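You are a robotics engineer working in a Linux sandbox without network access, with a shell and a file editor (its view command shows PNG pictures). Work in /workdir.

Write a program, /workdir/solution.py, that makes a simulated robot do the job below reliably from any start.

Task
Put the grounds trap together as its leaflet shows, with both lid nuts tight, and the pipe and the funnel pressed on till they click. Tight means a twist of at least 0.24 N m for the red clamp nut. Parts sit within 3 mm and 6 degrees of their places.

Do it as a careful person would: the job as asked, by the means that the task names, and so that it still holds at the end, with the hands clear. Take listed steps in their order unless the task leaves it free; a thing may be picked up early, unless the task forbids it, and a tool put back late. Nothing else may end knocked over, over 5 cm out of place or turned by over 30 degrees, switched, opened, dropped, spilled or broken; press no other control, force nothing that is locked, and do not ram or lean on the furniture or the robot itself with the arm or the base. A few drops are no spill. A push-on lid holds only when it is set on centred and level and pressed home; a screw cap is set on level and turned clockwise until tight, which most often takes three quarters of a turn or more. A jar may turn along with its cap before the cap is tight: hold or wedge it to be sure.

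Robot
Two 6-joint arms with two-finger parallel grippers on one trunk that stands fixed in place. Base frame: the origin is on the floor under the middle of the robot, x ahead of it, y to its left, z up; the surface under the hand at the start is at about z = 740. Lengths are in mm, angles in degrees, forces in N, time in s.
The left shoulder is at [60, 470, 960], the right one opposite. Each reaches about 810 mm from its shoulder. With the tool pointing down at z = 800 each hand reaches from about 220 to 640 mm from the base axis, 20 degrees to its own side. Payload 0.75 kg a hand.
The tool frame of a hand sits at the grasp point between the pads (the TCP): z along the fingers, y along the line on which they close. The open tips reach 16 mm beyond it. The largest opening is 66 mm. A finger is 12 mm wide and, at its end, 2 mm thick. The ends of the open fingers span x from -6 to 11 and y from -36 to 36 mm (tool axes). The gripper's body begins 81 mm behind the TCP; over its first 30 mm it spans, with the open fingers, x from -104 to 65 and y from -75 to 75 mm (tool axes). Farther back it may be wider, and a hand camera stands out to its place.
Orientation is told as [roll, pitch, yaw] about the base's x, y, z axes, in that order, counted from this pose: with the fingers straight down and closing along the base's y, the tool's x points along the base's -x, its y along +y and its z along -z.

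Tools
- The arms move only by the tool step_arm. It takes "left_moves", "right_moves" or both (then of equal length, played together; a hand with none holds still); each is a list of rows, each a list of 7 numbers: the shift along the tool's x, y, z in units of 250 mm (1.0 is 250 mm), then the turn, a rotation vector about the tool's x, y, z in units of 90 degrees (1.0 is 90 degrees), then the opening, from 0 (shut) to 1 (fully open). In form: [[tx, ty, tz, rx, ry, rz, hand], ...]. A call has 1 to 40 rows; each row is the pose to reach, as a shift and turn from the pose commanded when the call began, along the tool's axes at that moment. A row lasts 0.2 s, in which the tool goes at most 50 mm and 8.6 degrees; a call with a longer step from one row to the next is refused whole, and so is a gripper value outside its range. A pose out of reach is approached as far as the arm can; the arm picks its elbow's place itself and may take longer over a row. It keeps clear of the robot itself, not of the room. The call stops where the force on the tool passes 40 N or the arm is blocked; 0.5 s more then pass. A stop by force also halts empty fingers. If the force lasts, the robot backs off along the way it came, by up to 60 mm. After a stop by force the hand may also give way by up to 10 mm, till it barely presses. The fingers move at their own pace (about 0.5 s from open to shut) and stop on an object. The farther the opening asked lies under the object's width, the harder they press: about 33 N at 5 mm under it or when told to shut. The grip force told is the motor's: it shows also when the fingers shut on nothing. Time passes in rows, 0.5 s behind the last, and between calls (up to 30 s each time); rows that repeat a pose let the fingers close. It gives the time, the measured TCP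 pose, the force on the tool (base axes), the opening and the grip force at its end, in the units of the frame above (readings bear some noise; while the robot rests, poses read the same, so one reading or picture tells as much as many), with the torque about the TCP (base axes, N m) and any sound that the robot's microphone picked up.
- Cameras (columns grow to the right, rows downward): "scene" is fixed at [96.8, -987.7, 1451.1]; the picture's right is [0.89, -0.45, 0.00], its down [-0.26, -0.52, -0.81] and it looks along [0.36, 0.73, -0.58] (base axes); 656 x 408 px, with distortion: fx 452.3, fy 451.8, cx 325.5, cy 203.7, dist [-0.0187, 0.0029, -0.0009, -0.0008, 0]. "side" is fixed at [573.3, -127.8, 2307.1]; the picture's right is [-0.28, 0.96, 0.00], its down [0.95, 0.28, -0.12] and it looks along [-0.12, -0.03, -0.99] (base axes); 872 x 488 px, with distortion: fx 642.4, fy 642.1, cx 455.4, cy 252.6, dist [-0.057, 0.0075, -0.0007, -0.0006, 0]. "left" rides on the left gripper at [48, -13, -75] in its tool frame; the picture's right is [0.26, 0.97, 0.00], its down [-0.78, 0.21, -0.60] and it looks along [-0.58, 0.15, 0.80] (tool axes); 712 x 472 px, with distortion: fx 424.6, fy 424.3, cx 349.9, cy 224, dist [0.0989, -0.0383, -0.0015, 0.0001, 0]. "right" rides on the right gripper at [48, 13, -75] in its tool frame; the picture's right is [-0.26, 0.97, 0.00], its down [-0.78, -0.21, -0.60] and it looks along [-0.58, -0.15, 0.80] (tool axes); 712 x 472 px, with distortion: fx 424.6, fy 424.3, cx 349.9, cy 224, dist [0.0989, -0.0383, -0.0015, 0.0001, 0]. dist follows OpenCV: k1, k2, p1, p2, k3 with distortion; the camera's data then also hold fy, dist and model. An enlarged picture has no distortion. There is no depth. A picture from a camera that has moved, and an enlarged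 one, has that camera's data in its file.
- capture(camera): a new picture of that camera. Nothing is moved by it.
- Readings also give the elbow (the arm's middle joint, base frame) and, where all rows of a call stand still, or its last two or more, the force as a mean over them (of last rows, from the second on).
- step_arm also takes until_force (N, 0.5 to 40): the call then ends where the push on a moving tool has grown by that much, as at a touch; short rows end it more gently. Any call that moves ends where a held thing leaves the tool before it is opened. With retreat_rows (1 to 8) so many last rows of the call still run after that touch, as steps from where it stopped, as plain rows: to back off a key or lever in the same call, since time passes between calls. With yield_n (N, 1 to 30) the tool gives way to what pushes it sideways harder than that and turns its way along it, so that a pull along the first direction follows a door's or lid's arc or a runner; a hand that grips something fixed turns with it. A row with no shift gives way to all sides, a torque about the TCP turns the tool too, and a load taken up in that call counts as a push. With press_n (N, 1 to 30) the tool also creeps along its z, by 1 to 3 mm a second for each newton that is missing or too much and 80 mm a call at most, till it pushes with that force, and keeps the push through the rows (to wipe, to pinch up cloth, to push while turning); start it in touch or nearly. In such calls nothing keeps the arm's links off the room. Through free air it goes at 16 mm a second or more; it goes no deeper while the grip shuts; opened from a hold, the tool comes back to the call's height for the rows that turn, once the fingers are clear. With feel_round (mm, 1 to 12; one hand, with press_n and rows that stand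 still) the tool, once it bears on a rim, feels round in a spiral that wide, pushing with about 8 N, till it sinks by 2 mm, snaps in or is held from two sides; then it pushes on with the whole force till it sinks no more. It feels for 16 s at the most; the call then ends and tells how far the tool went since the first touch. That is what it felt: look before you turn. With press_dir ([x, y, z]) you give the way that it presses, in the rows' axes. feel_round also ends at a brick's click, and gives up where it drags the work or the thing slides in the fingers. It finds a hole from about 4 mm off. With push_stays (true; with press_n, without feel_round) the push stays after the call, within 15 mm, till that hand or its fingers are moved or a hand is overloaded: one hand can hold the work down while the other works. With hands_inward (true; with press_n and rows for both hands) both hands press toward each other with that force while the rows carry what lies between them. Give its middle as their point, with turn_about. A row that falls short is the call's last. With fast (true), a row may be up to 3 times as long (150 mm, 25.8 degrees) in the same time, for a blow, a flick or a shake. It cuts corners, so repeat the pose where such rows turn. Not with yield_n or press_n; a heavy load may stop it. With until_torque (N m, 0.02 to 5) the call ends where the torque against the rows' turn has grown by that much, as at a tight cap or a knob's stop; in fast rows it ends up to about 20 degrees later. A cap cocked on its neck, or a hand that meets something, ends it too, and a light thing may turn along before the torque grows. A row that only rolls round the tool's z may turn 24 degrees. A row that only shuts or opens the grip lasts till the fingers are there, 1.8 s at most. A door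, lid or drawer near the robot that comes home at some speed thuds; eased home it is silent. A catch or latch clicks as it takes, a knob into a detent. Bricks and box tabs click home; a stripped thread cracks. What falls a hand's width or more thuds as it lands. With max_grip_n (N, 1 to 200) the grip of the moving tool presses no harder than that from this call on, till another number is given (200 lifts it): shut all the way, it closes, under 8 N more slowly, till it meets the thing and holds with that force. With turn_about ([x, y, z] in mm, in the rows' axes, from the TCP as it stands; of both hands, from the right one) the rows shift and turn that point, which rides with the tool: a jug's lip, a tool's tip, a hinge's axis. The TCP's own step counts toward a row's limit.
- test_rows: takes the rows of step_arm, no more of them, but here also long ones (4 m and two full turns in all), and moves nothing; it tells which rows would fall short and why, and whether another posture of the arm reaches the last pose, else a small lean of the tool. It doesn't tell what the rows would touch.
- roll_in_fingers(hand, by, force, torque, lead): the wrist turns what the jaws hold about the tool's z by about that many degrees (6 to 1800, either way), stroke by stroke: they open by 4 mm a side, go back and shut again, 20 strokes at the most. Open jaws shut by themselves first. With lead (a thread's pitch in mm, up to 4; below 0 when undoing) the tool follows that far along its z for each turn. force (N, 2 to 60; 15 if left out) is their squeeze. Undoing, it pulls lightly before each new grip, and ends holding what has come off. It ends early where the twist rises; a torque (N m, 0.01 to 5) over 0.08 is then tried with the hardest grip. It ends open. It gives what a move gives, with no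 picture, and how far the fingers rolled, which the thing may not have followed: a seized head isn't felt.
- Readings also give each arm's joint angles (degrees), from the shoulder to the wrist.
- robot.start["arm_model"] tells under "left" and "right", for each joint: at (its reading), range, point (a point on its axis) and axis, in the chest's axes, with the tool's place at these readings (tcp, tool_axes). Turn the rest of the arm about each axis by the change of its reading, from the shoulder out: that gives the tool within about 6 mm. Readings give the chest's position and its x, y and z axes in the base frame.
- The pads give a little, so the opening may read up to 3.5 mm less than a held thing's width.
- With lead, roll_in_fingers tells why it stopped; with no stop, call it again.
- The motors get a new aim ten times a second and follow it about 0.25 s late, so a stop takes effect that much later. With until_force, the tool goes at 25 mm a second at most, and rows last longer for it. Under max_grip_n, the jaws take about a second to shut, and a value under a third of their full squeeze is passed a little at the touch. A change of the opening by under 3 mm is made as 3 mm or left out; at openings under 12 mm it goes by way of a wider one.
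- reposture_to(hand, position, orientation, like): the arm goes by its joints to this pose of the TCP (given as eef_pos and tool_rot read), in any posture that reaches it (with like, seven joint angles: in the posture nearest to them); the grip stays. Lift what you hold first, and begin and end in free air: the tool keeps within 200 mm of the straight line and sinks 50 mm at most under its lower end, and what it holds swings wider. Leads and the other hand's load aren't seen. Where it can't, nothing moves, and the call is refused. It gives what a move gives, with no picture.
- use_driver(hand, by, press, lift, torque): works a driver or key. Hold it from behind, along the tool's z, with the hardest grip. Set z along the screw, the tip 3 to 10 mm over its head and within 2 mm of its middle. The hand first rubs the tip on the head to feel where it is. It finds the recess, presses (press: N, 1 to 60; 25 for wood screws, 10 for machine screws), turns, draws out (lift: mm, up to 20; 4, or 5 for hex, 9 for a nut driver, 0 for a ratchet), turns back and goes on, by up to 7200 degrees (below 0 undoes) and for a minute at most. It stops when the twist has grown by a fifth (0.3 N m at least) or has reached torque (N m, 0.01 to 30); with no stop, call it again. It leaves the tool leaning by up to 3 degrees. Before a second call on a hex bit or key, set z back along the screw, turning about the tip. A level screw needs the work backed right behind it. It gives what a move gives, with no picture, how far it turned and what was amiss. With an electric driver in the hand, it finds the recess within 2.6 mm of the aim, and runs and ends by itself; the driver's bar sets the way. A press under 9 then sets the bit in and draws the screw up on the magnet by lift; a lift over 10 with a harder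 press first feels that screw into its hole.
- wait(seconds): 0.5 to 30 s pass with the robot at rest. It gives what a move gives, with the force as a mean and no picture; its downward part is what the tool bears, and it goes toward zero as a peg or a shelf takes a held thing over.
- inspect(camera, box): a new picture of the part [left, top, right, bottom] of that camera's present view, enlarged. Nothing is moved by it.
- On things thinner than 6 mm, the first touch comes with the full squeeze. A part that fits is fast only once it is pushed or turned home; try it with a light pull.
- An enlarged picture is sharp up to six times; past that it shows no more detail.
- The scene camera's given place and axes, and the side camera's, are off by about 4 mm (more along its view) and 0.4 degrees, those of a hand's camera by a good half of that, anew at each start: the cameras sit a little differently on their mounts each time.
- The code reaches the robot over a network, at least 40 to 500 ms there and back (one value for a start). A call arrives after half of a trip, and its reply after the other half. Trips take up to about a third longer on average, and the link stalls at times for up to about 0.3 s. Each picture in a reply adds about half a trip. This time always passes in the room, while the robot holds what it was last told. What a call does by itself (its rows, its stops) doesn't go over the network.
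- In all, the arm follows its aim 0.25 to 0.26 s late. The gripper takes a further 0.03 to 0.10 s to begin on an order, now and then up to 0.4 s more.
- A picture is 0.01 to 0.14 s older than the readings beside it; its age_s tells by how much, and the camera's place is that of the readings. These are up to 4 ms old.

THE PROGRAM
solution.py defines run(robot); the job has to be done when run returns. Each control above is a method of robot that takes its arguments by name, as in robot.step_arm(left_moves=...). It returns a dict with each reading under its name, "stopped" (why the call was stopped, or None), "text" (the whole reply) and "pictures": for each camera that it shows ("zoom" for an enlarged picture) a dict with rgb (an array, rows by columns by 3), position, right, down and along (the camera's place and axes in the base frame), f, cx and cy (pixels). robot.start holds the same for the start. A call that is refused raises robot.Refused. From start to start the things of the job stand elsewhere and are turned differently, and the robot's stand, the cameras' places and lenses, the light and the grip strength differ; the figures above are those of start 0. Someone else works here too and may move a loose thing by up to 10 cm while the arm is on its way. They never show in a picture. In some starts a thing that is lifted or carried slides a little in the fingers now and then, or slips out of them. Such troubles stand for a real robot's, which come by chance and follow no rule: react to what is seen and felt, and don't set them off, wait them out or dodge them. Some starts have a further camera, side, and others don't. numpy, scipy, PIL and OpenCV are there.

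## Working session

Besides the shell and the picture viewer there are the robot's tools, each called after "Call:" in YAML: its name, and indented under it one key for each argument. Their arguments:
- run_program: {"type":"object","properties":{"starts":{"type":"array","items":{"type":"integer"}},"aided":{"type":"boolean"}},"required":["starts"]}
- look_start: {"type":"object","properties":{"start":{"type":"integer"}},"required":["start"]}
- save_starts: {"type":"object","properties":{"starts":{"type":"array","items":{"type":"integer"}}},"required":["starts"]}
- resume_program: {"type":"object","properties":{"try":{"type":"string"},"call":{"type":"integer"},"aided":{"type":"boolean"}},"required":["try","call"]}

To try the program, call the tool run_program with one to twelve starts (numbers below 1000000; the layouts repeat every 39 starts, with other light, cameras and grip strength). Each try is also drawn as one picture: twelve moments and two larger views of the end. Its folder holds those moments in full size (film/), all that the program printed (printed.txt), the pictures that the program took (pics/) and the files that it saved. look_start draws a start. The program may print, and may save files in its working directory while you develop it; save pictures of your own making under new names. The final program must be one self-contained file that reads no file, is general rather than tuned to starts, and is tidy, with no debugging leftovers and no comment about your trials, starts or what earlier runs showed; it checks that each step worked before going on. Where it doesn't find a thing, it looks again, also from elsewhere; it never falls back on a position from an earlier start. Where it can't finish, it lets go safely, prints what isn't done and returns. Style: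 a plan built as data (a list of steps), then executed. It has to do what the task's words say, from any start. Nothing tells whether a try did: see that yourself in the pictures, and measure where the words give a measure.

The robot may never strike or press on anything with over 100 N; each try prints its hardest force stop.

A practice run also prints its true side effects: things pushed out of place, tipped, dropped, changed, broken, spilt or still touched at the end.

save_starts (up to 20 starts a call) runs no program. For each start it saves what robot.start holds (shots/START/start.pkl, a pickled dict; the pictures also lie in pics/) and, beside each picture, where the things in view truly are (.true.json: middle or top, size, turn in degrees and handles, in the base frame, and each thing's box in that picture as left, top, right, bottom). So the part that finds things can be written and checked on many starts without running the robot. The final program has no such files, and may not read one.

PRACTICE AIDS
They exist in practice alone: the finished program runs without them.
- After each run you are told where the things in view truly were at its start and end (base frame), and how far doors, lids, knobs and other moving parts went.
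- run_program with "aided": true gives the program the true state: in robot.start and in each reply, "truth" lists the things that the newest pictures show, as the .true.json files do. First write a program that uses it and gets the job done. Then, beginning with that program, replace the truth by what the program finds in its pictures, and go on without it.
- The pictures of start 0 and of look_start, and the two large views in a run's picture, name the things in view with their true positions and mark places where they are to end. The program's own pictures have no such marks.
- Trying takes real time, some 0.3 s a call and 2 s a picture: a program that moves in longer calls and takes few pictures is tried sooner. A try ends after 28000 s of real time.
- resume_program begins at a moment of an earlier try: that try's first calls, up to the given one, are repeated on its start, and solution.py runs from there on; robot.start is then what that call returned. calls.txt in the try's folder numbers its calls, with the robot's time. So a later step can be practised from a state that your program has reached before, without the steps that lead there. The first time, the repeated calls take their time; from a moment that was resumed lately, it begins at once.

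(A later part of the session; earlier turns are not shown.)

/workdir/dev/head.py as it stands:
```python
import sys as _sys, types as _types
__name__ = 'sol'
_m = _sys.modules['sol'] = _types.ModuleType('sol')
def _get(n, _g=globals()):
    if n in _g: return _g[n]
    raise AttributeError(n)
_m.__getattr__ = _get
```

Call:
run_program:
  starts: [2048,2054,2055,2056,2057,2059,2060,2061,2062,2064,2065,2066]
  aided: true

```text
start 2048: the program ran to its end; ended at 1407 s after 578 calls; force stops 0; side effects: none; picture: runs/045_start2048/film.png
truly, at the start (base frame, mm): grounds trap tank middle [513.0, 125.0, 813.0], turned -88.0 degrees; white baffle middle [520.0, 347.0, 811.0], turned -90.0 degrees; orange baffle middle [520.0, 403.0, 811.0], turned -90.0 degrees; strainer basket middle [491.0, 492.0, 780.0], turned -81.0 degrees; trap lid middle [488.0, -258.0, 758.0], turned -74.0 degrees; white standpipe middle [323.0, 443.0, 759.0], turned -103.0 degrees; red clamp nut middle [332.0, 313.0, 748.0], turned 158.0 degrees; red clamp nut middle [305.0, 64.0, 748.0], turned 57.0 degrees; blue inlet funnel middle [330.0, 172.0, 765.0], turned 11.0 degrees
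truly, at the end (base frame, mm): grounds trap tank middle [337.0, 101.0, 813.0], turned -89.0 degrees; white baffle middle [337.0, 116.0, 806.0], turned -89.0 degrees; orange baffle middle [337.0, 51.0, 807.0], turned -89.0 degrees; strainer basket middle [336.0, 181.0, 820.0], turned -89.0 degrees; trap lid middle [337.0, 102.0, 888.0], turned -89.0 degrees; white standpipe middle [339.0, 2.0, 819.0], turned -43.0 degrees; red clamp nut middle [334.0, 257.0, 883.0], turned 86.0 degrees; red clamp nut middle [340.0, -55.0, 883.0], turned 95.0 degrees; blue inlet funnel middle [334.0, 186.0, 900.0], turned 106.0 degrees
truly, parts that move: brown mailer left inner wall turns from 90 (shut) to 0 (open) degrees: 0 at the start, 0 to 0 on the way, 0 at the end; brown mailer left wall top turns from 90 (shut) to 0 (open) degrees: 0 at the start, 0 to 0 on the way, 0 at the end; brown mailer left outer wall turns from 90 (shut) to 0 (open) degrees: -0 at the start, -0 to -0 on the way, -0 at the end; brown mailer left back ear turns from 90 (shut) to 0 (open) degrees: 0 at the start, 0 to 0 on the way, 0 at the end
the standpipe did not click
the first nut has tipped in the fingers
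The grounds trap is put together.

start 2054: the program ran to its end; ended at 1112 s after 448 calls; force stops 0; side effects: none; picture: runs/045_start2054/film.png
truly, at the start (base frame, mm): grounds trap tank middle [501.0, -148.0, 813.0], turned -83.0 degrees; white baffle middle [520.0, 147.0, 811.0], turned -90.0 degrees; orange baffle middle [520.0, 203.0, 811.0], turned -90.0 degrees; strainer basket middle [412.0, 302.0, 780.0], turned 87.0 degrees; trap lid middle [427.0, -464.0, 758.0], turned 168.0 degrees; white standpipe middle [683.0, 278.0, 759.0], turned 35.0 degrees; red clamp nut middle [355.0, 157.0, 748.0], turned 127.0 degrees; red clamp nut middle [333.0, -229.0, 748.0], turned -125.0 degrees; blue inlet funnel middle [319.0, -144.0, 765.0], turned -33.0 degrees; trap leaflet middle [767.0, -305.0, 873.0], turned -86.0 degrees
truly, at the end (base frame, mm): grounds trap tank middle [328.0, -7.0, 813.0], turned -92.0 degrees; white baffle middle [329.0, 7.0, 806.0], turned -92.0 degrees; orange baffle middle [328.0, -58.0, 807.0], turned -92.0 degrees; strainer basket middle [331.0, 72.0, 820.0], turned 88.0 degrees; trap lid middle [327.0, -9.0, 888.0], turned -92.0 degrees; white standpipe middle [325.0, -106.0, 819.0], turned 102.0 degrees; red clamp nut middle [334.0, 148.0, 883.0], turned -122.0 degrees; red clamp nut middle [323.0, -163.0, 883.0], turned 55.0 degrees; blue inlet funnel middle [330.0, 76.0, 900.0], turned -152.0 degrees
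truly, parts that move: brown mailer left inner wall turns from 90 (shut) to 0 (open) degrees: 0 at the start, 0 to 0 on the way, 0 at the end; brown mailer left wall top turns from 90 (shut) to 0 (open) degrees: 0 at the start, 0 to 0 on the way, 0 at the end; brown mailer left front ear turns from 90 (shut) to 0 (open) degrees: -0 at the start, -0 to -0 on the way, -0 at the end; brown mailer left outer wall turns from 90 (shut) to 0 (open) degrees: -0 at the start, -0 to -0 on the way, -0 at the end; brown mailer left back ear turns from 90 (shut) to 0 (open) degrees: 0 at the start, 0 to 0 on the way, 0 at the end
the basket sits 2.7 mm off its place
The grounds trap is put together.

start 2055: the program ran to its end; ended at 1226 s after 508 calls; force stops 0; side effects: none; picture: runs/045_start2055/film.png
truly, at the start (base frame, mm): grounds trap tank middle [466.0, -63.0, 813.0], turned -91.0 degrees; white baffle middle [470.0, 197.0, 811.0], turned -90.0 degrees; orange baffle middle [470.0, 254.0, 811.0], turned -90.0 degrees; strainer basket middle [577.0, 368.0, 780.0], turned -66.0 degrees; trap lid middle [410.0, -388.0, 758.0], turned -5.0 degrees; white standpipe middle [353.0, 370.0, 759.0], turned 150.0 degrees; red clamp nut middle [254.0, -7.0, 748.0], turned 74.0 degrees; red clamp nut middle [268.0, 91.0, 748.0], turned 103.0 degrees; blue inlet funnel middle [324.0, 168.0, 765.0], turned -134.0 degrees
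truly, at the end (base frame, mm): grounds trap tank middle [296.0, 40.0, 813.0], turned -92.0 degrees; white baffle middle [295.0, 54.0, 806.0], turned -92.0 degrees; orange baffle middle [294.0, -11.0, 807.0], turned -92.0 degrees; strainer basket middle [298.0, 120.0, 820.0], turned 88.0 degrees; trap lid middle [295.0, 41.0, 888.0], turned -92.0 degrees; white standpipe middle [293.0, -59.0, 819.0], turned 60.0 degrees; red clamp nut middle [291.0, -116.0, 883.0], turned -74.0 degrees; red clamp nut middle [300.0, 195.0, 883.0], turned -103.0 degrees; blue inlet funnel middle [297.0, 126.0, 900.0], turned -64.0 degrees
truly, parts that move: brown mailer left inner wall turns from 90 (shut) to 0 (open) degrees: 0 at the start, 0 to 0 on the way, 0 at the end; brown mailer left wall top turns from 90 (shut) to 0 (open) degrees: 0 at the start, 0 to 0 on the way, 0 at the end
the standpipe did not click
the left arm was stopped: out of reach
The grounds trap is put together.

start 2056: the program ran to its end; ended at 1165 s after 461 calls; force stops 0; side effects: none; picture: runs/045_start2056/film.png
truly, at the start (base frame, mm): grounds trap tank middle [429.0, 82.0, 813.0], turned -102.0 degrees; white baffle middle [470.0, 297.0, 811.0], turned -90.0 degrees; orange baffle middle [470.0, 354.0, 811.0], turned -90.0 degrees; strainer basket middle [502.0, 473.0, 780.0], turned -90.0 degrees; trap lid middle [392.0, -270.0, 758.0], turned -156.0 degrees; white standpipe middle [342.0, 322.0, 759.0], turned -117.0 degrees; red clamp nut middle [249.0, 250.0, 748.0], turned 43.0 degrees; red clamp nut middle [223.0, 6.0, 748.0], turned 146.0 degrees; blue inlet funnel middle [259.0, 172.0, 765.0], turned 97.0 degrees
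truly, at the end (base frame, mm): grounds trap tank middle [347.0, 44.0, 813.0], turned -121.0 degrees; white baffle middle [356.0, 57.0, 806.0], turned -121.0 degrees; orange baffle middle [322.0, 1.0, 807.0], turned -121.0 degrees; strainer basket middle [390.0, 112.0, 820.0], turned 59.0 degrees; trap lid middle [348.0, 45.0, 888.0], turned -121.0 degrees; white standpipe middle [296.0, -41.0, 819.0], turned 75.0 degrees; red clamp nut middle [428.0, 177.0, 883.0], turned -104.0 degrees; red clamp nut middle [266.0, -89.0, 883.0], turned 178.0 degrees; blue inlet funnel middle [392.0, 118.0, 900.0], turned 58.0 degrees
truly, parts that move: brown mailer left inner wall turns from 90 (shut) to 0 (open) degrees: 0 at the start, 0 to 0 on the way, 0 at the end; brown mailer left wall top turns from 90 (shut) to 0 (open) degrees: 0 at the start, 0 to 0 on the way, 0 at the end; brown mailer left outer wall turns from 90 (shut) to 0 (open) degrees: -0 at the start, -0 to -0 on the way, -0 at the end; brown mailer left back ear turns from 90 (shut) to 0 (open) degrees: 0 at the start, 0 to 0 on the way, 0 at the end
the basket sits 2.4 mm off its place
the basket sits 2.8 mm off its place
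The grounds trap is put together.

start 2057: the program ran to its end; ended at 1270 s after 437 calls; force stops 0; side effects: none; picture: runs/045_start2057/film.png
truly, at the start (base frame, mm): grounds trap tank middle [571.0, 124.0, 813.0], turned -2.0 degrees; white baffle middle [470.0, 297.0, 811.0], turned -90.0 degrees; orange baffle middle [470.0, 353.0, 811.0], turned -90.0 degrees; strainer basket middle [481.0, 457.0, 780.0], turned -69.0 degrees; trap lid middle [395.0, -283.0, 758.0], turned 0.0 degrees; white standpipe middle [310.0, 218.0, 759.0], turned -157.0 degrees; red clamp nut middle [253.0, 311.0, 748.0], turned -33.0 degrees; red clamp nut middle [310.0, -56.0, 748.0], turned -14.0 degrees; blue inlet funnel middle [260.0, 27.0, 765.0], turned -82.0 degrees
truly, at the end (base frame, mm): grounds trap tank middle [300.0, 66.0, 813.0], turned -89.0 degrees; white baffle middle [301.0, 81.0, 806.0], turned -89.0 degrees; orange baffle middle [300.0, 17.0, 807.0], turned -89.0 degrees; strainer basket middle [300.0, 146.0, 820.0], turned 91.0 degrees; trap lid middle [301.0, 67.0, 888.0], turned -89.0 degrees; white standpipe middle [302.0, -33.0, 819.0], turned -159.0 degrees; red clamp nut middle [298.0, 222.0, 883.0], turned -133.0 degrees; red clamp nut middle [303.0, -90.0, 883.0], turned -169.0 degrees; blue inlet funnel middle [300.0, 152.0, 900.0], turned 179.0 degrees
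truly, parts that move: brown mailer left lid wing turns from 90 (shut) to 0 (open) degrees: 0 at the start, 0 to 0 on the way, 0 at the end; brown mailer left inner wall turns from 90 (shut) to 0 (open) degrees: 0 at the start, 0 to 0 on the way, 0 at the end; brown mailer left wall top turns from 90 (shut) to 0 (open) degrees: 0 at the start, 0 to 0 on the way, 0 at the end; brown mailer left outer wall turns from 90 (shut) to 0 (open) degrees: -0 at the start, -0 to -0 on the way, -0 at the end; brown mailer left back ear turns from 90 (shut) to 0 (open) degrees: 0 at the start, 0 to 0 on the way, 0 at the end
The grounds trap is put together.

start 2059: the program ran to its end; ended at 2846 s after 1002 calls; force stops 0; side effects: none; picture: runs/045_start2059/film.png
truly, at the start (base frame, mm): grounds trap tank middle [520.0, 52.0, 813.0], turned 0.0 degrees; white baffle middle [470.0, 197.0, 811.0], turned -90.0 degrees; orange baffle middle [470.0, 254.0, 811.0], turned -90.0 degrees; strainer basket middle [513.0, 369.0, 780.0], turned 77.0 degrees; trap lid middle [387.0, -279.0, 758.0], turned 14.0 degrees; white standpipe middle [235.0, 127.0, 759.0], turned -117.0 degrees; red clamp nut middle [255.0, 45.0, 748.0], turned 13.0 degrees; red clamp nut middle [270.0, -50.0, 748.0], turned -71.0 degrees; blue inlet funnel middle [283.0, 285.0, 765.0], turned 173.0 degrees
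truly, at the end (base frame, mm): 
truly, parts that move: brown mailer left inner wall turns from 90 (shut) to 0 (open) degrees: 0 at the start, 0 to 0 on the way, 0 at the end; brown mailer left wall top turns from 90 (shut) to 0 (open) degrees: 0 at the start, 0 to 0 on the way, 0 at the end; brown mailer left outer wall turns from 90 (shut) to 0 (open) degrees: -0 at the start, -0 to -0 on the way, -0 at the end; brown mailer left back ear turns from 90 (shut) to 0 (open) degrees: 0 at the start, 0 to 0 on the way, 0 at the end
the first nut is not where it was
the standpipe did not click
the funnel slipped out of the fingers
could not find the funnel
could not find the funnel
could not find the funnel
could not find the funnel
could not find the funnel
could not find the funnel
could not find the funnel
could not find the funnel
could not find the funnel
Not done: press the funnel on; take the hands away

start 2060: the program ran to its end; ended at 1235 s after 460 calls; force stops 0; side effects: none; picture: runs/045_start2060/film.png
truly, at the start (base frame, mm): grounds trap tank middle [448.0, 166.0, 813.0], turned -95.0 degrees; white baffle middle [470.0, 397.0, 811.0], turned -90.0 degrees; orange baffle middle [470.0, 453.0, 811.0], turned -90.0 degrees; strainer basket middle [409.0, 557.0, 780.0], turned -111.0 degrees; trap lid middle [381.0, -241.0, 758.0], turned 146.0 degrees; white standpipe middle [287.0, 339.0, 759.0], turned 4.0 degrees; red clamp nut middle [248.0, 425.0, 748.0], turned 57.0 degrees; red clamp nut middle [307.0, 121.0, 748.0], turned 65.0 degrees; blue inlet funnel middle [287.0, 246.0, 765.0], turned 28.0 degrees
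truly, at the end (base frame, mm): grounds trap tank middle [373.0, 123.0, 813.0], turned -121.0 degrees; white baffle middle [381.0, 136.0, 806.0], turned -121.0 degrees; orange baffle middle [349.0, 79.0, 807.0], turned -121.0 degrees; strainer basket middle [415.0, 191.0, 820.0], turned -121.0 degrees; trap lid middle [374.0, 121.0, 888.0], turned -121.0 degrees; white standpipe middle [323.0, 38.0, 819.0], turned -158.0 degrees; red clamp nut middle [453.0, 257.0, 883.0], turned 103.0 degrees; red clamp nut middle [294.0, -11.0, 883.0], turned -175.0 degrees; blue inlet funnel middle [417.0, 195.0, 900.0], turned -22.0 degrees
truly, parts that move: brown mailer left lid wing turns from 90 (shut) to 0 (open) degrees: 0 at the start, 0 to 0 on the way, 0 at the end; brown mailer left inner wall turns from 90 (shut) to 0 (open) degrees: 0 at the start, 0 to 0 on the way, 0 at the end; brown mailer left back ear turns from 90 (shut) to 0 (open) degrees: 0 at the start, 0 to 0 on the way, 0 at the end; brown mailer left wall top turns from 90 (shut) to 0 (open) degrees: 0 at the start, 0 to 0 on the way, 0 at the end; brown mailer left outer wall turns from 90 (shut) to 0 (open) degrees: -0 at the start, -0 to -0 on the way, -0 at the end; brown mailer left front ear turns from 90 (shut) to 0 (open) degrees: -0 at the start, -0 to -0 on the way, -0 at the end
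the standpipe did not click
The grounds trap is put together.

start 2061: the program ran to its end; ended at 1178 s after 479 calls; force stops 0; side effects: none; picture: runs/045_start2061/film.png
truly, at the start (base frame, mm): grounds trap tank middle [431.0, -79.0, 813.0], turned -97.0 degrees; white baffle middle [470.0, 147.0, 811.0], turned -90.0 degrees; orange baffle middle [470.0, 203.0, 811.0], turned -90.0 degrees; strainer basket middle [506.0, 312.0, 780.0], turned -77.0 degrees; trap lid middle [396.0, -389.0, 758.0], turned 8.0 degrees; white standpipe middle [261.0, -145.0, 759.0], turned 125.0 degrees; red clamp nut middle [255.0, -66.0, 748.0], turned -98.0 degrees; red clamp nut middle [284.0, -228.0, 748.0], turned -55.0 degrees; blue inlet funnel middle [288.0, 328.0, 765.0], turned 93.0 degrees
truly, at the end (base frame, mm): grounds trap tank middle [294.0, -18.0, 813.0], turned -85.0 degrees; white baffle middle [292.0, -3.0, 806.0], turned -85.0 degrees; orange baffle middle [298.0, -68.0, 807.0], turned -85.0 degrees; strainer basket middle [286.0, 60.0, 820.0], turned -85.0 degrees; trap lid middle [293.0, -19.0, 888.0], turned -85.0 degrees; white standpipe middle [302.0, -117.0, 819.0], turned 29.0 degrees; red clamp nut middle [280.0, 137.0, 883.0], turned 76.0 degrees; red clamp nut middle [307.0, -174.0, 883.0], turned 94.0 degrees; blue inlet funnel middle [285.0, 65.0, 900.0], turned -48.0 degrees
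truly, parts that move: brown mailer left inner wall turns from 90 (shut) to 0 (open) degrees: 0 at the start, 0 to 0 on the way, 0 at the end; brown mailer left wall top turns from 90 (shut) to 0 (open) degrees: 0 at the start, 0 to 0 on the way, 0 at the end; brown mailer left outer wall turns from 90 (shut) to 0 (open) degrees: -0 at the start, -0 to -0 on the way, -0 at the end; brown mailer left back ear turns from 90 (shut) to 0 (open) degrees: 0 at the start, 0 to 0 on the way, 0 at the end; brown mailer left front ear turns from 90 (shut) to 0 (open) degrees: -0 at the start, -0 to -0 on the way, -0 at the end
the standpipe did not click
The grounds trap is put together.

start 2062: the program ran to its end; ended at 1461 s after 723 calls; force stops 0; side effects: none; picture: runs/045_start2062/film.png
truly, at the start (base frame, mm): grounds trap tank middle [404.0, 119.0, 813.0], turned -89.0 degrees; white baffle middle [420.0, 347.0, 811.0], turned -90.0 degrees; orange baffle middle [420.0, 403.0, 811.0], turned -90.0 degrees; strainer basket middle [316.0, 514.0, 780.0], turned -94.0 degrees; trap lid middle [341.0, -229.0, 758.0], turned 23.0 degrees; white standpipe middle [236.0, 338.0, 759.0], turned 150.0 degrees; red clamp nut middle [249.0, 224.0, 748.0], turned 107.0 degrees; red clamp nut middle [257.0, 30.0, 748.0], turned 156.0 degrees; blue inlet funnel middle [262.0, 413.0, 765.0], turned -92.0 degrees
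truly, at the end (base frame, mm): grounds trap tank middle [344.0, 59.0, 813.0], turned -114.0 degrees; white baffle middle [387.0, 283.0, 763.0], turned 86.0 degrees; orange baffle middle [420.0, 403.0, 811.0], turned -90.0 degrees; strainer basket middle [316.0, 514.0, 780.0], turned -94.0 degrees; trap lid middle [341.0, -229.0, 758.0], turned 23.0 degrees; white standpipe middle [303.0, -31.0, 819.0], turned 14.0 degrees; red clamp nut middle [518.0, 466.0, 748.0], turned -28.0 degrees; red clamp nut middle [404.0, -334.0, 748.0], turned 114.0 degrees; blue inlet funnel middle [262.0, 413.0, 765.0], turned -92.0 degrees
truly, parts that move: brown mailer left inner wall turns from 90 (shut) to 0 (open) degrees: 0 at the start, 0 to 0 on the way, 0 at the end; brown mailer left wall top turns from 90 (shut) to 0 (open) degrees: 0 at the start, 0 to 0 on the way, 0 at the end; brown mailer left outer wall turns from 90 (shut) to 0 (open) degrees: -0 at the start, -0 to -0 on the way, -0 at the end; brown mailer left back ear turns from 90 (shut) to 0 (open) degrees: 0 at the start, 0 to 0 on the way, 0 at the end; brown mailer left front ear turns from 90 (shut) to 0 (open) degrees: -0 at the start, -0 to -0 on the way, -0 at the end; brown mailer left lid wing turns from 90 (shut) to 0 (open) degrees: 0 at the start, 0 to 0 on the way, 0 at the end
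the standpipe did not click
the white baffle could not be seen over its seat
the white baffle could not be seen over its seat
the white baffle could not be seen over its seat
the white baffle could not be seen over its seat
the white baffle is not where it was
could not find the white baffle
could not find the white baffle
could not find the white baffle
could not find the white baffle
could not find the white baffle
Not done: slide the white baffle in; slide the orange baffle in; set the basket in; put the lid on; tighten the first nut; tighten the second nut; press the funnel on; take the hands away

start 2064: the program ran to its end; ended at 1275 s after 534 calls; force stops 0; side effects: none; picture: runs/045_start2064/film.png
truly, at the start (base frame, mm): grounds trap tank middle [503.0, -53.0, 813.0], turned -87.0 degrees; white baffle middle [520.0, 197.0, 811.0], turned -90.0 degrees; orange baffle middle [520.0, 253.0, 811.0], turned -90.0 degrees; strainer basket middle [499.0, 371.0, 780.0], turned -80.0 degrees; trap lid middle [434.0, -374.0, 758.0], turned -4.0 degrees; white standpipe middle [316.0, 141.0, 759.0], turned 41.0 degrees; red clamp nut middle [333.0, -183.0, 748.0], turned 109.0 degrees; red clamp nut middle [306.0, -70.0, 748.0], turned 102.0 degrees; blue inlet funnel middle [347.0, 36.0, 765.0], turned -42.0 degrees; trap leaflet middle [739.0, -340.0, 873.0], turned -94.0 degrees
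truly, at the end (base frame, mm): grounds trap tank middle [336.0, 59.0, 813.0], turned -89.0 degrees; white baffle middle [335.0, 74.0, 806.0], turned -89.0 degrees; orange baffle middle [336.0, 9.0, 807.0], turned -89.0 degrees; strainer basket middle [334.0, 137.0, 820.0], turned -89.0 degrees; trap lid middle [337.0, 60.0, 888.0], turned -89.0 degrees; white standpipe middle [338.0, -40.0, 819.0], turned -54.0 degrees; red clamp nut middle [339.0, -97.0, 883.0], turned 141.0 degrees; red clamp nut middle [333.0, 215.0, 883.0], turned -94.0 degrees; blue inlet funnel middle [335.0, 145.0, 900.0], turned 167.0 degrees
truly, parts that move: brown mailer left inner wall turns from 90 (shut) to 0 (open) degrees: 0 at the start, 0 to 0 on the way, 0 at the end; brown mailer left wall top turns from 90 (shut) to 0 (open) degrees: 0 at the start, 0 to 0 on the way, 0 at the end; brown mailer left front ear turns from 90 (shut) to 0 (open) degrees: -0 at the start, -0 to -0 on the way, -0 at the end; brown mailer left outer wall turns from 90 (shut) to 0 (open) degrees: -0 at the start, -0 to -0 on the way, -0 at the end; brown mailer left back ear turns from 90 (shut) to 0 (open) degrees: 0 at the start, 0 to 0 on the way, 0 at the end
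the standpipe is not where it was
The grounds trap is put together.

start 2065: the program ran to its end; ended at 902 s after 377 calls; force stops 0; side effects: none; picture: runs/045_start2065/film.png
truly, at the start (base frame, mm): grounds trap tank middle [449.0, -26.0, 813.0], turned -97.0 degrees; white baffle middle [470.0, 197.0, 811.0], turned -90.0 degrees; orange baffle middle [470.0, 253.0, 811.0], turned -90.0 degrees; strainer basket middle [536.0, 338.0, 780.0], turned -92.0 degrees; trap lid middle [407.0, -445.0, 758.0], turned 1.0 degrees; white standpipe middle [324.0, 357.0, 759.0], turned -61.0 degrees; red clamp nut middle [305.0, 36.0, 748.0], turned 154.0 degrees; red clamp nut middle [317.0, -284.0, 748.0], turned 109.0 degrees; blue inlet funnel middle [244.0, 105.0, 765.0], turned -174.0 degrees; trap leaflet middle [708.0, -319.0, 873.0], turned -93.0 degrees
truly, at the end (base frame, mm): grounds trap tank middle [356.0, 1.0, 813.0], turned -131.0 degrees; white baffle middle [366.0, 11.0, 806.0], turned -131.0 degrees; orange baffle middle [323.0, -38.0, 807.0], turned -131.0 degrees; strainer basket middle [409.0, 60.0, 820.0], turned -131.0 degrees; trap lid middle [357.0, 0.0, 888.0], turned -131.0 degrees; white standpipe middle [291.0, -74.0, 819.0], turned -176.0 degrees; red clamp nut middle [458.0, 119.0, 883.0], turned -80.0 degrees; red clamp nut middle [254.0, -117.0, 883.0], turned 162.0 degrees; blue inlet funnel middle [412.0, 64.0, 900.0], turned 84.0 degrees
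truly, parts that move: brown mailer left inner wall turns from 90 (shut) to 0 (open) degrees: 0 at the start, 0 to 0 on the way, 0 at the end; brown mailer left wall top turns from 90 (shut) to 0 (open) degrees: 0 at the start, 0 to 0 on the way, 0 at the end; brown mailer left outer wall turns from 90 (shut) to 0 (open) degrees: -0 at the start, -0 to -0 on the way, -0 at the end; brown mailer left back ear turns from 90 (shut) to 0 (open) degrees: 0 at the start, 0 to 0 on the way, 0 at the end
the standpipe slipped out of the fingers
The grounds trap is put together.

start 2066: the program ran to its end; ended at 1536 s after 586 calls; force stops 0; side effects: none; picture: runs/045_start2066/film.png
truly, at the start (base frame, mm): grounds trap tank middle [516.0, 13.0, 813.0], turned 2.0 degrees; white baffle middle [470.0, 197.0, 811.0], turned -90.0 degrees; orange baffle middle [470.0, 253.0, 811.0], turned -90.0 degrees; strainer basket middle [414.0, 367.0, 780.0], turned 24.0 degrees; trap lid middle [460.0, -356.0, 758.0], turned -80.0 degrees; white standpipe middle [333.0, 179.0, 759.0], turned -143.0 degrees; red clamp nut middle [275.0, 39.0, 748.0], turned -110.0 degrees; red clamp nut middle [343.0, -128.0, 748.0], turned 71.0 degrees; blue inlet funnel middle [256.0, -88.0, 765.0], turned -113.0 degrees
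truly, at the end (base frame, mm): grounds trap tank middle [300.0, 28.0, 813.0], turned 94.0 degrees; white baffle middle [300.0, 12.0, 806.0], turned -86.0 degrees; orange baffle middle [297.0, 77.0, 807.0], turned -86.0 degrees; strainer basket middle [305.0, -50.0, 820.0], turned -86.0 degrees; trap lid middle [300.0, 28.0, 888.0], turned 94.0 degrees; white standpipe middle [293.0, 127.0, 819.0], turned -134.0 degrees; red clamp nut middle [290.0, 184.0, 883.0], turned -167.0 degrees; red clamp nut middle [311.0, -128.0, 883.0], turned 50.0 degrees; blue inlet funnel middle [305.0, -57.0, 900.0], turned -89.0 degrees
truly, parts that move: brown mailer left inner wall turns from 90 (shut) to 0 (open) degrees: 0 at the start, 0 to 0 on the way, 0 at the end; brown mailer left wall top turns from 90 (shut) to 0 (open) degrees: 0 at the start, 0 to 0 on the way, 0 at the end; brown mailer left outer wall turns from 90 (shut) to 0 (open) degrees: -0 at the start, -0 to -0 on the way, -0 at the end; brown mailer left front ear turns from 90 (shut) to 0 (open) degrees: -0 at the start, -0 to -0 on the way, -0 at the end; brown mailer left back ear turns from 90 (shut) to 0 (open) degrees: 0 at the start, 0 to 0 on the way, 0 at the end
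the funnel is not where it was
the standpipe did not click
The grounds trap is put together.
```

```bash
cd /workdir; grep -v '  try ' runs/045_start2059/dbg.txt | grep -n -B14 -A6 'funnel slipped' | cut -c1-220 | head -60
```

```text
182-[483] straddle [-0.1  0.6 -0.4] [ 0.   0.  -1.4] [-0.1  0.6 -0.4  0.   0.  -1.4]
183-[484] stroke t1422 165 33.0 F [ 2.8 -3.3 -0.6] [0.02, 0.06, 0.04] [] TRUE [-156.1    0.6  145. ] yaw -69.0 tilt 0.0 TRUE [156.1  -0.6 143. ] yaw -68.0 tilt 0.0
184-[485] straddle [-0.7  1.  -0.8] [ 0.1  0.1 -1.6] [-0.7  1.  -0.8  0.1  0.1 -1.6]
185-[486] stroke t1436 164 32.8 F [-0.3 -2.5 -6. ] [-0.05, -0.05, 0.0] [] TRUE [-156.1    0.6  144. ] yaw -40.0 tilt 0.0 TRUE [156.1  -0.6 143. ] yaw -67.0 tilt 0.0
186-[487] straddle [ 0.4  1.1 -1. ] [-0.  -0.  -1.6] [ 0.4  1.1 -1.  -0.  -0.  -1.6]
187-[488] stroke t1447 41 32.5 F [ 0.5 -1.1 -0.3] [0.03, 0.04, -0.18] ['stopped in row 25 (left hand): the torque grew by the amount asked; the commanded pose is now the measured one'] TRUE [-156.1    0.6  143. ] yaw 109
188-[491] straddle [ 0.3  0.3 -1.1] [ 0.5 -0.  -0.9] [ 0.3  0.3 -1.1  0.5 -0.  -0.9]
189-[492] stroke t1456 -165 32.5 F [ 0.7 -1.2  2.6] [-0.02, 0.27, -0.15] ['stopped in row 5 (left hand): the torque grew by the amount asked; the commanded pose is now the measured one'] TRUE [-156.1    0.6  143. ] yaw 1
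190-[498] look 0.3s tank 0.00(14),0.00(5) d0.0/0.0 | lid 0.70(309),0.78(532) d0.0/0.0 | second 0.60(192),0.61(168) d0.3/0.1
191-[498] confirm second nut [-0.3 -0.1 -0.1] [0.1 0.1 0. ] TRUE [-156.1    0.6  143. ] yaw 108.0 tilt 0.0 TRUE [156.1  -0.6 143. ] yaw -68.0 tilt 0.0
192-[498] == checkpoint step (<function press_on at 0x7f491f0b1a80>, 'funnel') t=1464 pics 103
193-[500] look 0.2s funnel 0.85(395) d1.4/0.1
194-[503] grasp funnel left 0 8 miss [-0.6 -0.6  0.4 -0.   0.2 -0.1] open 53.8 cost 3.9
195-[504] == checkpoint holding funnel t=1480 pics 104
196:[506] TROUBLE Missing('the funnel slipped out of the fingers') 
197-[560] TROUBLE Trouble('could not find the funnel') 
198-[613] TROUBLE Trouble('could not find the funnel') 
199-[669] TROUBLE Trouble('could not find the funnel') 
200-[725] TROUBLE Trouble('could not find the funnel') 
201-[781] TROUBLE Trouble('could not find the funnel') 
202-[836] TROUBLE Trouble('could not find the funnel') 
```

```bash
cd /workdir && grep -v '  try ' runs/045_start2062/dbg.txt | grep -n -B30 -A12 -m1 'could not be seen' | cut -c1-220
```

```text
52-[186] look 0.6s tank 0.00(8),0.71(861) d0.6/0.0 | standp 0.86(111),0.81(147) d2.8/0.5
53-[186] lined up change 1.4 miss [-1.7 -0.6  3.7] [ 0.4 -0.2  0.2] doubt [0.46, 0.4, 0.49, 0.25, 0.24, 0.68]
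54-[189] look 0.1s tank 0.00(0),0.73(788) d0.1/0.0 | standp 0.84(123),0.78(158) d0.1/0.0
55-[189] lined up change 0.1 miss [ 0.6 -0.3  1.4] [-0.2 -0.3  0. ] doubt [0.41, 0.35, 0.46, 0.19, 0.2, 0.68]
56-[192] aimed [-0.6  0.3 -0.1  0.2  0.1  0.1]
57-[193] lowered standpipe [-0.1 -0.5  0.1 -0.2  0.2  0.2] F [-0.3  0.9  3.4] TRUE [99.8 -0.4 80. ] yaw 127.0 tilt 0.0
58-[198] pushed in grip True TRUE [98.9 -0.8 79. ] yaw 128.0 tilt 0.0
59-[201] pressed True TRUE [98.9 -0.8 79. ] yaw 128.0 tilt 0.0
60-[201] == checkpoint step (<function set_in at 0x7f21d95a9940>, 'white baffle') t=539 pics 43
61-[204] look 0.3s white  0.51(699) d3.9/3.9
62-[208] grasp white baffle left 0 1 miss [ 0.8 -0.1 -0.7  0.1  0.   0. ] open 12.2 cost 4.0
63-[209] == checkpoint holding white baffle t=560 pics 44
64-[215] look 1.0s tank 0.67(964),0.69(2428) d1.3/0.2 | white  0.00(101),0.53(980) d7.2/1.9
65-[215] lined up change 5.2 miss [-2.7  2.8  2.8] [-1.2  1.4 -0.3] doubt [0.53, 0.34, 0.47, 0.22, 0.19, 0.2]
66-[218] look 0.3s tank 0.66(1048),0.70(2397) d0.2/0.0 | white  0.00(114),0.50(954) d0.4/0.2
67-[218] lined up change 0.4 miss [ 0.5  0.7 -0.8] [-0.1  0.1 -0. ] doubt [0.44, 0.26, 0.38, 0.17, 0.14, 0.15]
68-[223] aimed [ 0.4 -0.7  0.2  0.4  0.3 -0.1]
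69-[224] lowered white baffle [  0.1  -0.7 111.3  -0.4  -0.2   0.2] F [ 2.7 -3.6  3.2] TRUE [-13.   29.2 183. ] yaw 0.0 tilt 7.0
70-[230] look 0.8s tank 0.67(1103),0.71(2360) d0.1/0.0 | white  0.47(114),0.52(894) d13.0/6.9
71-[230] lined up change 12.2 miss [-1.1  1.1  5.1] [-2.8 -6.2 -0. ] doubt [0.52, 0.21, 0.44, 0.16, 0.21, 0.17]
72-[233] look 0.2s tank 0.69(685),0.70(2334) d0.2/0.0 | white  0.54(90),0.53(884) d0.3/0.1
73-[233] lined up change 0.3 miss [-0.1 -0.  -0.9] [-0.2  0.1  0.1] doubt [0.4, 0.18, 0.36, 0.14, 0.15, 0.12]
74-[235] aimed [ 0.4 -0.9  0.2  0.4  0.2  0.1]
75-[237] lowered white baffle [-7.3 -1.5 75.  -0.2  0.4 -0.1] F [-2.4  2.6 -1.5] TRUE [-10.4  38.1 171. ] yaw 0.0 tilt 40.0
76-[244] look 0.7s tank 0.68(694),0.70(2384) d0.2/0.0 | white  0.00(90),0.00(972) d0.2/0.0
77-[247] look 0.6s tank 0.68(698),0.69(2348) d0.1/0.0 | white  0.00(90),0.00(877) d0.1/0.0
78-[250] look 0.8s tank 0.69(697),0.71(2423) d0.0/0.0 | white  0.00(90),0.00(965) d0.1/0.0
79-[253] look 0.8s tank 0.67(686),0.71(2360) d0.0/0.0 | white  0.00(90),0.00(880) d0.1/0.0
80-[256] look 0.7s tank 0.69(686),0.71(2434) d0.0/0.0 | white  0.00(90),0.00(965) d0.1/0.0
81-[259] look 0.8s tank 0.67(686),0.70(2346) d0.0/0.0 | white  0.00(90),0.00(875) d0.0/0.0
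82:[260] TROUBLE Trouble('the white baffle could not be seen over its seat') 
83-[260] == checkpoint holding white baffle t=646 pics 64
84-[268] look 0.8s tank 0.74(936),0.65(2284) d0.5/0.1 | white  0.00(90),0.00(838) d0.5/0.1
85-[271] look 0.5s tank 0.70(923),0.64(2083) d0.1/0.0 | white  0.00(90),0.00(1007) d0.2/0.0
86-[274] look 0.8s tank 0.66(923),0.66(1477) d0.1/0.0 | white  0.48(90),0.00(812) d30.7/7.7
87-[277] look 0.6s tank 0.69(914),0.68(2179) d0.1/0.0 | white  0.47(120),0.00(988) d1.1/0.4
88-[280] look 0.6s tank 0.73(914),0.67(2291) d0.0/0.0 | white  0.49(120),0.00(852) d4.6/2.1
89-[283] look 0.6s tank 0.71(913),0.62(2624) d0.0/0.0 | white  0.47(113),0.00(838) d5.2/2.3
90-[284] TROUBLE Trouble('the white baffle could not be seen over its seat') 
91-[284] == checkpoint holding white baffle t=692 pics 76
92-[288] look 1.2s tank 0.68(1347),0.69(2169) d0.4/0.0 | white  0.49(122),0.00(965) d0.8/0.7
93-[291] look 0.7s tank 0.71(1365),0.65(2280) d0.1/0.0 | white  0.53(122),0.00(975) d2.3/1.1
94-[294] look 0.5s tank 0.64(1382),0.65(1939) d0.1/0.0 | white  0.59(131),0.00(857) d1.7/0.9
```

View /workdir/runs/045_start2059/film.png

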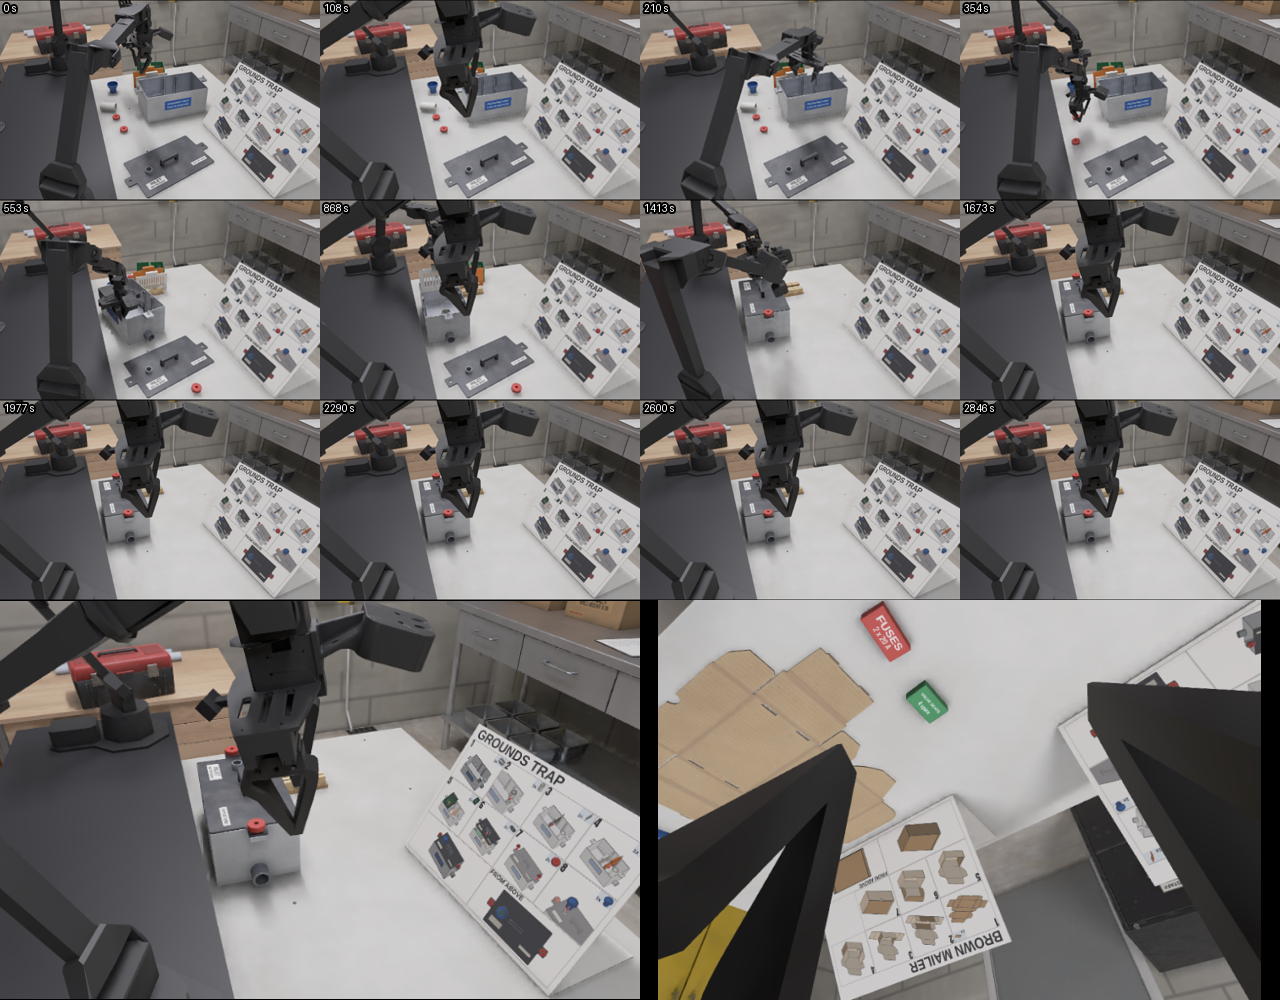

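```bash
cd /workdir && ls runs/045_start2059/pics | wc -l; ls runs/045_start2059/pics | sed -n 200,270p | tr '\n' ' '; echo; sed -n 498,512p runs/045_start2059/calls.txt | cut -c1-260; grep -n -A40 'funnel slipped' runs/045_start2059/dbg.txt | cut -c1-150 | head -50; cat dev/sheet.py; cat dev/lib.py | head -60
```

```text
616
412_left.png 413_right.json 413_right.png 415_left.json 415_left.png 416_right.json 416_right.png 429_left.json 429_left.png 430_right.json 430_right.png 433_right.json 433_right.png 444_zoom.json 444_zoom.png 445_zoom.json 445_zoom.png 447_zoom.json 447_zoom.png 448_zoom.json 448_zoom.png 453_zoom.json 453_zoom.png 454_zoom.json 454_zoom.png 456_zoom.json 456_zoom.png 457_zoom.json 457_zoom.png 488_zoom.json 488_zoom.png 489_zoom.json 489_zoom.png 491_left.json 491_left.png 505_left.json 505_left.png 506_zoom.json 506_zoom.png 508_left.json 508_left.png 509_zoom.json 509_zoom.png 513_left.json 513_left.png 514_zoom.json 514_zoom.png 516_zoom.json 516_zoom.png 517_zoom.json 517_zoom.png 545_left.json 545_left.png 546_zoom.json 546_zoom.png 548_left.json 548_left.png 560_left.json 560_left.png 562_left.json 562_left.png 564_left.json 564_left.png 566_left.json 566_left.png 568_left.json 568_left.png 570_left.json 570_left.png 573_right.json 573_right.png 
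498 1465.3 s inspect
499 1469.2 s step_arm
500 1469.7 s capture
501 1472.2 s step_arm
502 1474.7 s step_arm
503 1476.8 s step_arm
504 1479.7 s step_arm
505 1483.9 s step_arm
506 1486.5 s step_arm
507 1488.0 s step_arm
508 1491.2 s step_arm
509 1492.5 s reposture_to
510 1496.0 s step_arm
511 1496.5 s capture
512 1499.9 s step_arm
311:[506] TROUBLE Missing('the funnel slipped out of the fingers') 
312-[511]   try funnel [319.7 233.5] 0 match 0.00 seen 428
313-[513]   try funnel [320.9 222.6] 0 match 0.00 seen 372
314-[515]   try funnel [315.7 246.1] 0 match 0.00 seen 354
315-[519]   try funnel [335.3 218.2] 0 match 0.00 seen 274
316-[521]   try funnel [329.2 222. ] 0 match 0.41 seen 138
317-[541]   try funnel [334.2 195.6] 0 match 0.49 seen 141
318-[560] TROUBLE Trouble('could not find the funnel') 
319-[565]   try funnel [335.4 217.5] 0 match 0.00 seen 268
320-[573]   try funnel [320.9 218.9] 0 match 0.00 seen 378
321-[594]   try funnel [333.1 204.6] 0 match 0.00 seen 193
322-[613] TROUBLE Trouble('could not find the funnel') 
323-[626]   try funnel [320.9 218.5] 0 match 0.00 seen 373
324-[647]   try funnel [330.1 203.4] 0 match 0.45 seen 141
325-[660]   try funnel [291.3 211.7] 0 match 0.00 seen 510
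326-[669] TROUBLE Trouble('could not find the funnel') 
327-[674]   try funnel [335.7 211. ] 0 match 0.00 seen 300
328-[676]   try funnel [328.7 249. ] 0 match 0.00 seen 426
329-[682]   try funnel [320.9 222.8] 0 match 0.00 seen 372
330-[704]   try funnel [303.5 210.9] 0 match 0.00 seen 337
331-[725] TROUBLE Trouble('could not find the funnel') 
332-[730]   try funnel [335.6 210.9] 0 match 0.00 seen 300
333-[746]   try funnel [351.9 231.1] 0 match 0.00 seen 517
334-[759]   try funnel [330.7 203.7] 0 match 0.00 seen 164
335-[772]   try funnel [290.8 219.6] 0 match 0.00 seen 534
336-[781] TROUBLE Trouble('could not find the funnel') 
337-[794]   try funnel [314.3 223.4] 0 match 0.00 seen 377
338-[800]   try funnel [319.1 244.8] 0 match 0.00 seen 373
339-[802]   try funnel [328.9 221.7] 0 match 0.44 seen 149
340-[815]   try funnel [332.9 192. ] 0 match 0.00 seen 136
341-[836] TROUBLE Trouble('could not find the funnel') 
342-[842]   try funnel [325.7 208.6] 0 match 0.00 seen 333
343-[845]   try funnel [322.6 241. ] 0 match 0.00 seen 533
344-[851]   try funnel [322.3 217.9] 0 match 0.00 seen 374
345-[872]   try funnel [329.8 204.1] 0 match 0.40 seen 171
346-[891] TROUBLE Trouble('could not find the funnel') 
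347-[896]   try funnel [335.3 211.3] 0 match 0.00 seen 312
348-[904]   try funnel [313.6 214.3] 0 match 0.45 seen 298
349-[925]   try funnel [330.1 203.7] 0 match 0.41 seen 158
350-[944] TROUBLE Trouble('could not find the funnel') 
351-[979]   try funnel [303.8 214.8] 0 match 0.00 seen 338
import sys,pickle,cv2,numpy as np
def sheet(ims,out,cols=3,w=600,h=400,tags=None):
    o=[]
    for i,im in enumerate(ims):
        s=min(w/im.shape[1],h/im.shape[0]); im=cv2.resize(im,None,fx=s,fy=s,interpolation=cv2.INTER_AREA if s<1 else cv2.INTER_CUBIC)[:h,:w]
        c=np.zeros((h,w,3),np.uint8); c[:im.shape[0],:im.shape[1]]=im
        if tags: cv2.putText(c,str(tags[i]),(5,18),0,0.6,(0,255,255),2)
        o.append(c)
    while len(o)%cols: o.append(o[0]*0)
    cv2.imwrite(out,np.vstack([np.hstack(o[i:i+cols]) for i in range(0,len(o),cols)]))
if __name__=='__main__':
    S=pickle.load(open(sys.argv[1],'rb')); idx=[int(x) for x in sys.argv[4:]] or range(len(S))
    cols=int(sys.argv[2]); w=int(sys.argv[3])
    sheet([S[i][2]['rgb'][:,:,::-1] for i in idx],'/workdir/v/a.png',cols,w,w*2//3,[f'{i} {S[i][0]}' for i in idx])
import glob,pickle,json,sys,time
_name=__name__
for _f in ['/workdir/dev/head.py']+sorted(glob.glob('/workdir/src/*.py')):
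    exec(compile(open(_f).read(),_f,'exec'),globals())
_src=open('/workdir/dev/hook.py').read(); exec(_src[_src.index('class Spy'):_src.index('_learn, _fric')],globals())
dbg=lambda *a:print(*a)
checkpoint=lambda *a:None
tru=txt=lambda *a:''
sys.path.insert(0,'/workdir/dev')
from sheet import sheet
from truth import things
np.set_printoptions(precision=2,suppress=True,linewidth=190)
def loadpic(f):
    p=json.load(open(f+'.json')); p={k:(np.array(v) if isinstance(v,list) else v) for k,v in p.items()}; p['rgb']=cv2.imread(f+'.png')[:,:,::-1].copy(); return p
def overlay(view,bodies,s=1,crop=None,mask=True,screens=()):
    im=view.rgb[:,:,::-1].copy()
    if mask:
        cs,_=cv2.findContours(1-view.free,cv2.RETR_LIST,cv2.CHAIN_APPROX_NONE); cv2.drawContours(im,cs,-1,(255,0,255),1)
    x0,y0=0,0
    if crop: x0,y0,x1,y1=crop; im=im[y0:y1,x0:x1]
    im=cv2.resize(im,None,fx=s,fy=s,interpolation=cv2.INTER_CUBIC)
    for b in bodies:
        t=Trace(view,b,[*bodies,*screens])
        if len(t.points)<1: continue
        t.search(1.2); m=t.odds(0.25)[1].max(1)
        for p,n,q in zip(t.pixels,t.normals,m):
            c=((p-(x0,y0)+.5)*s-.5); d=np.array([-n[1],n[0]])*2
            cv2.line(im,tuple(np.rint((c-d)*16).astype(int)),tuple(np.rint((c+d)*16).astype(int)),(0,200,0) if q>0.3 else (0,0,255),1,cv2.LINE_AA,4)
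    return im

def loadlook(run,n):
    cell,views,bodies,screens=pickle.load(open(glob.glob(f'/workdir/runs/{run}*/look/{n:03d}.pkl')[0],'rb'))
    out=[]
    for v in views:
        w=View(dict(rgb=v.rgb,f=v.f[0],fy=v.f[1],cx=v.middle[0],cy=v.middle[1],dist=v.dist),v.locate); w.free=v.free; out.append(w)
    return cell,out,bodies,screens
```

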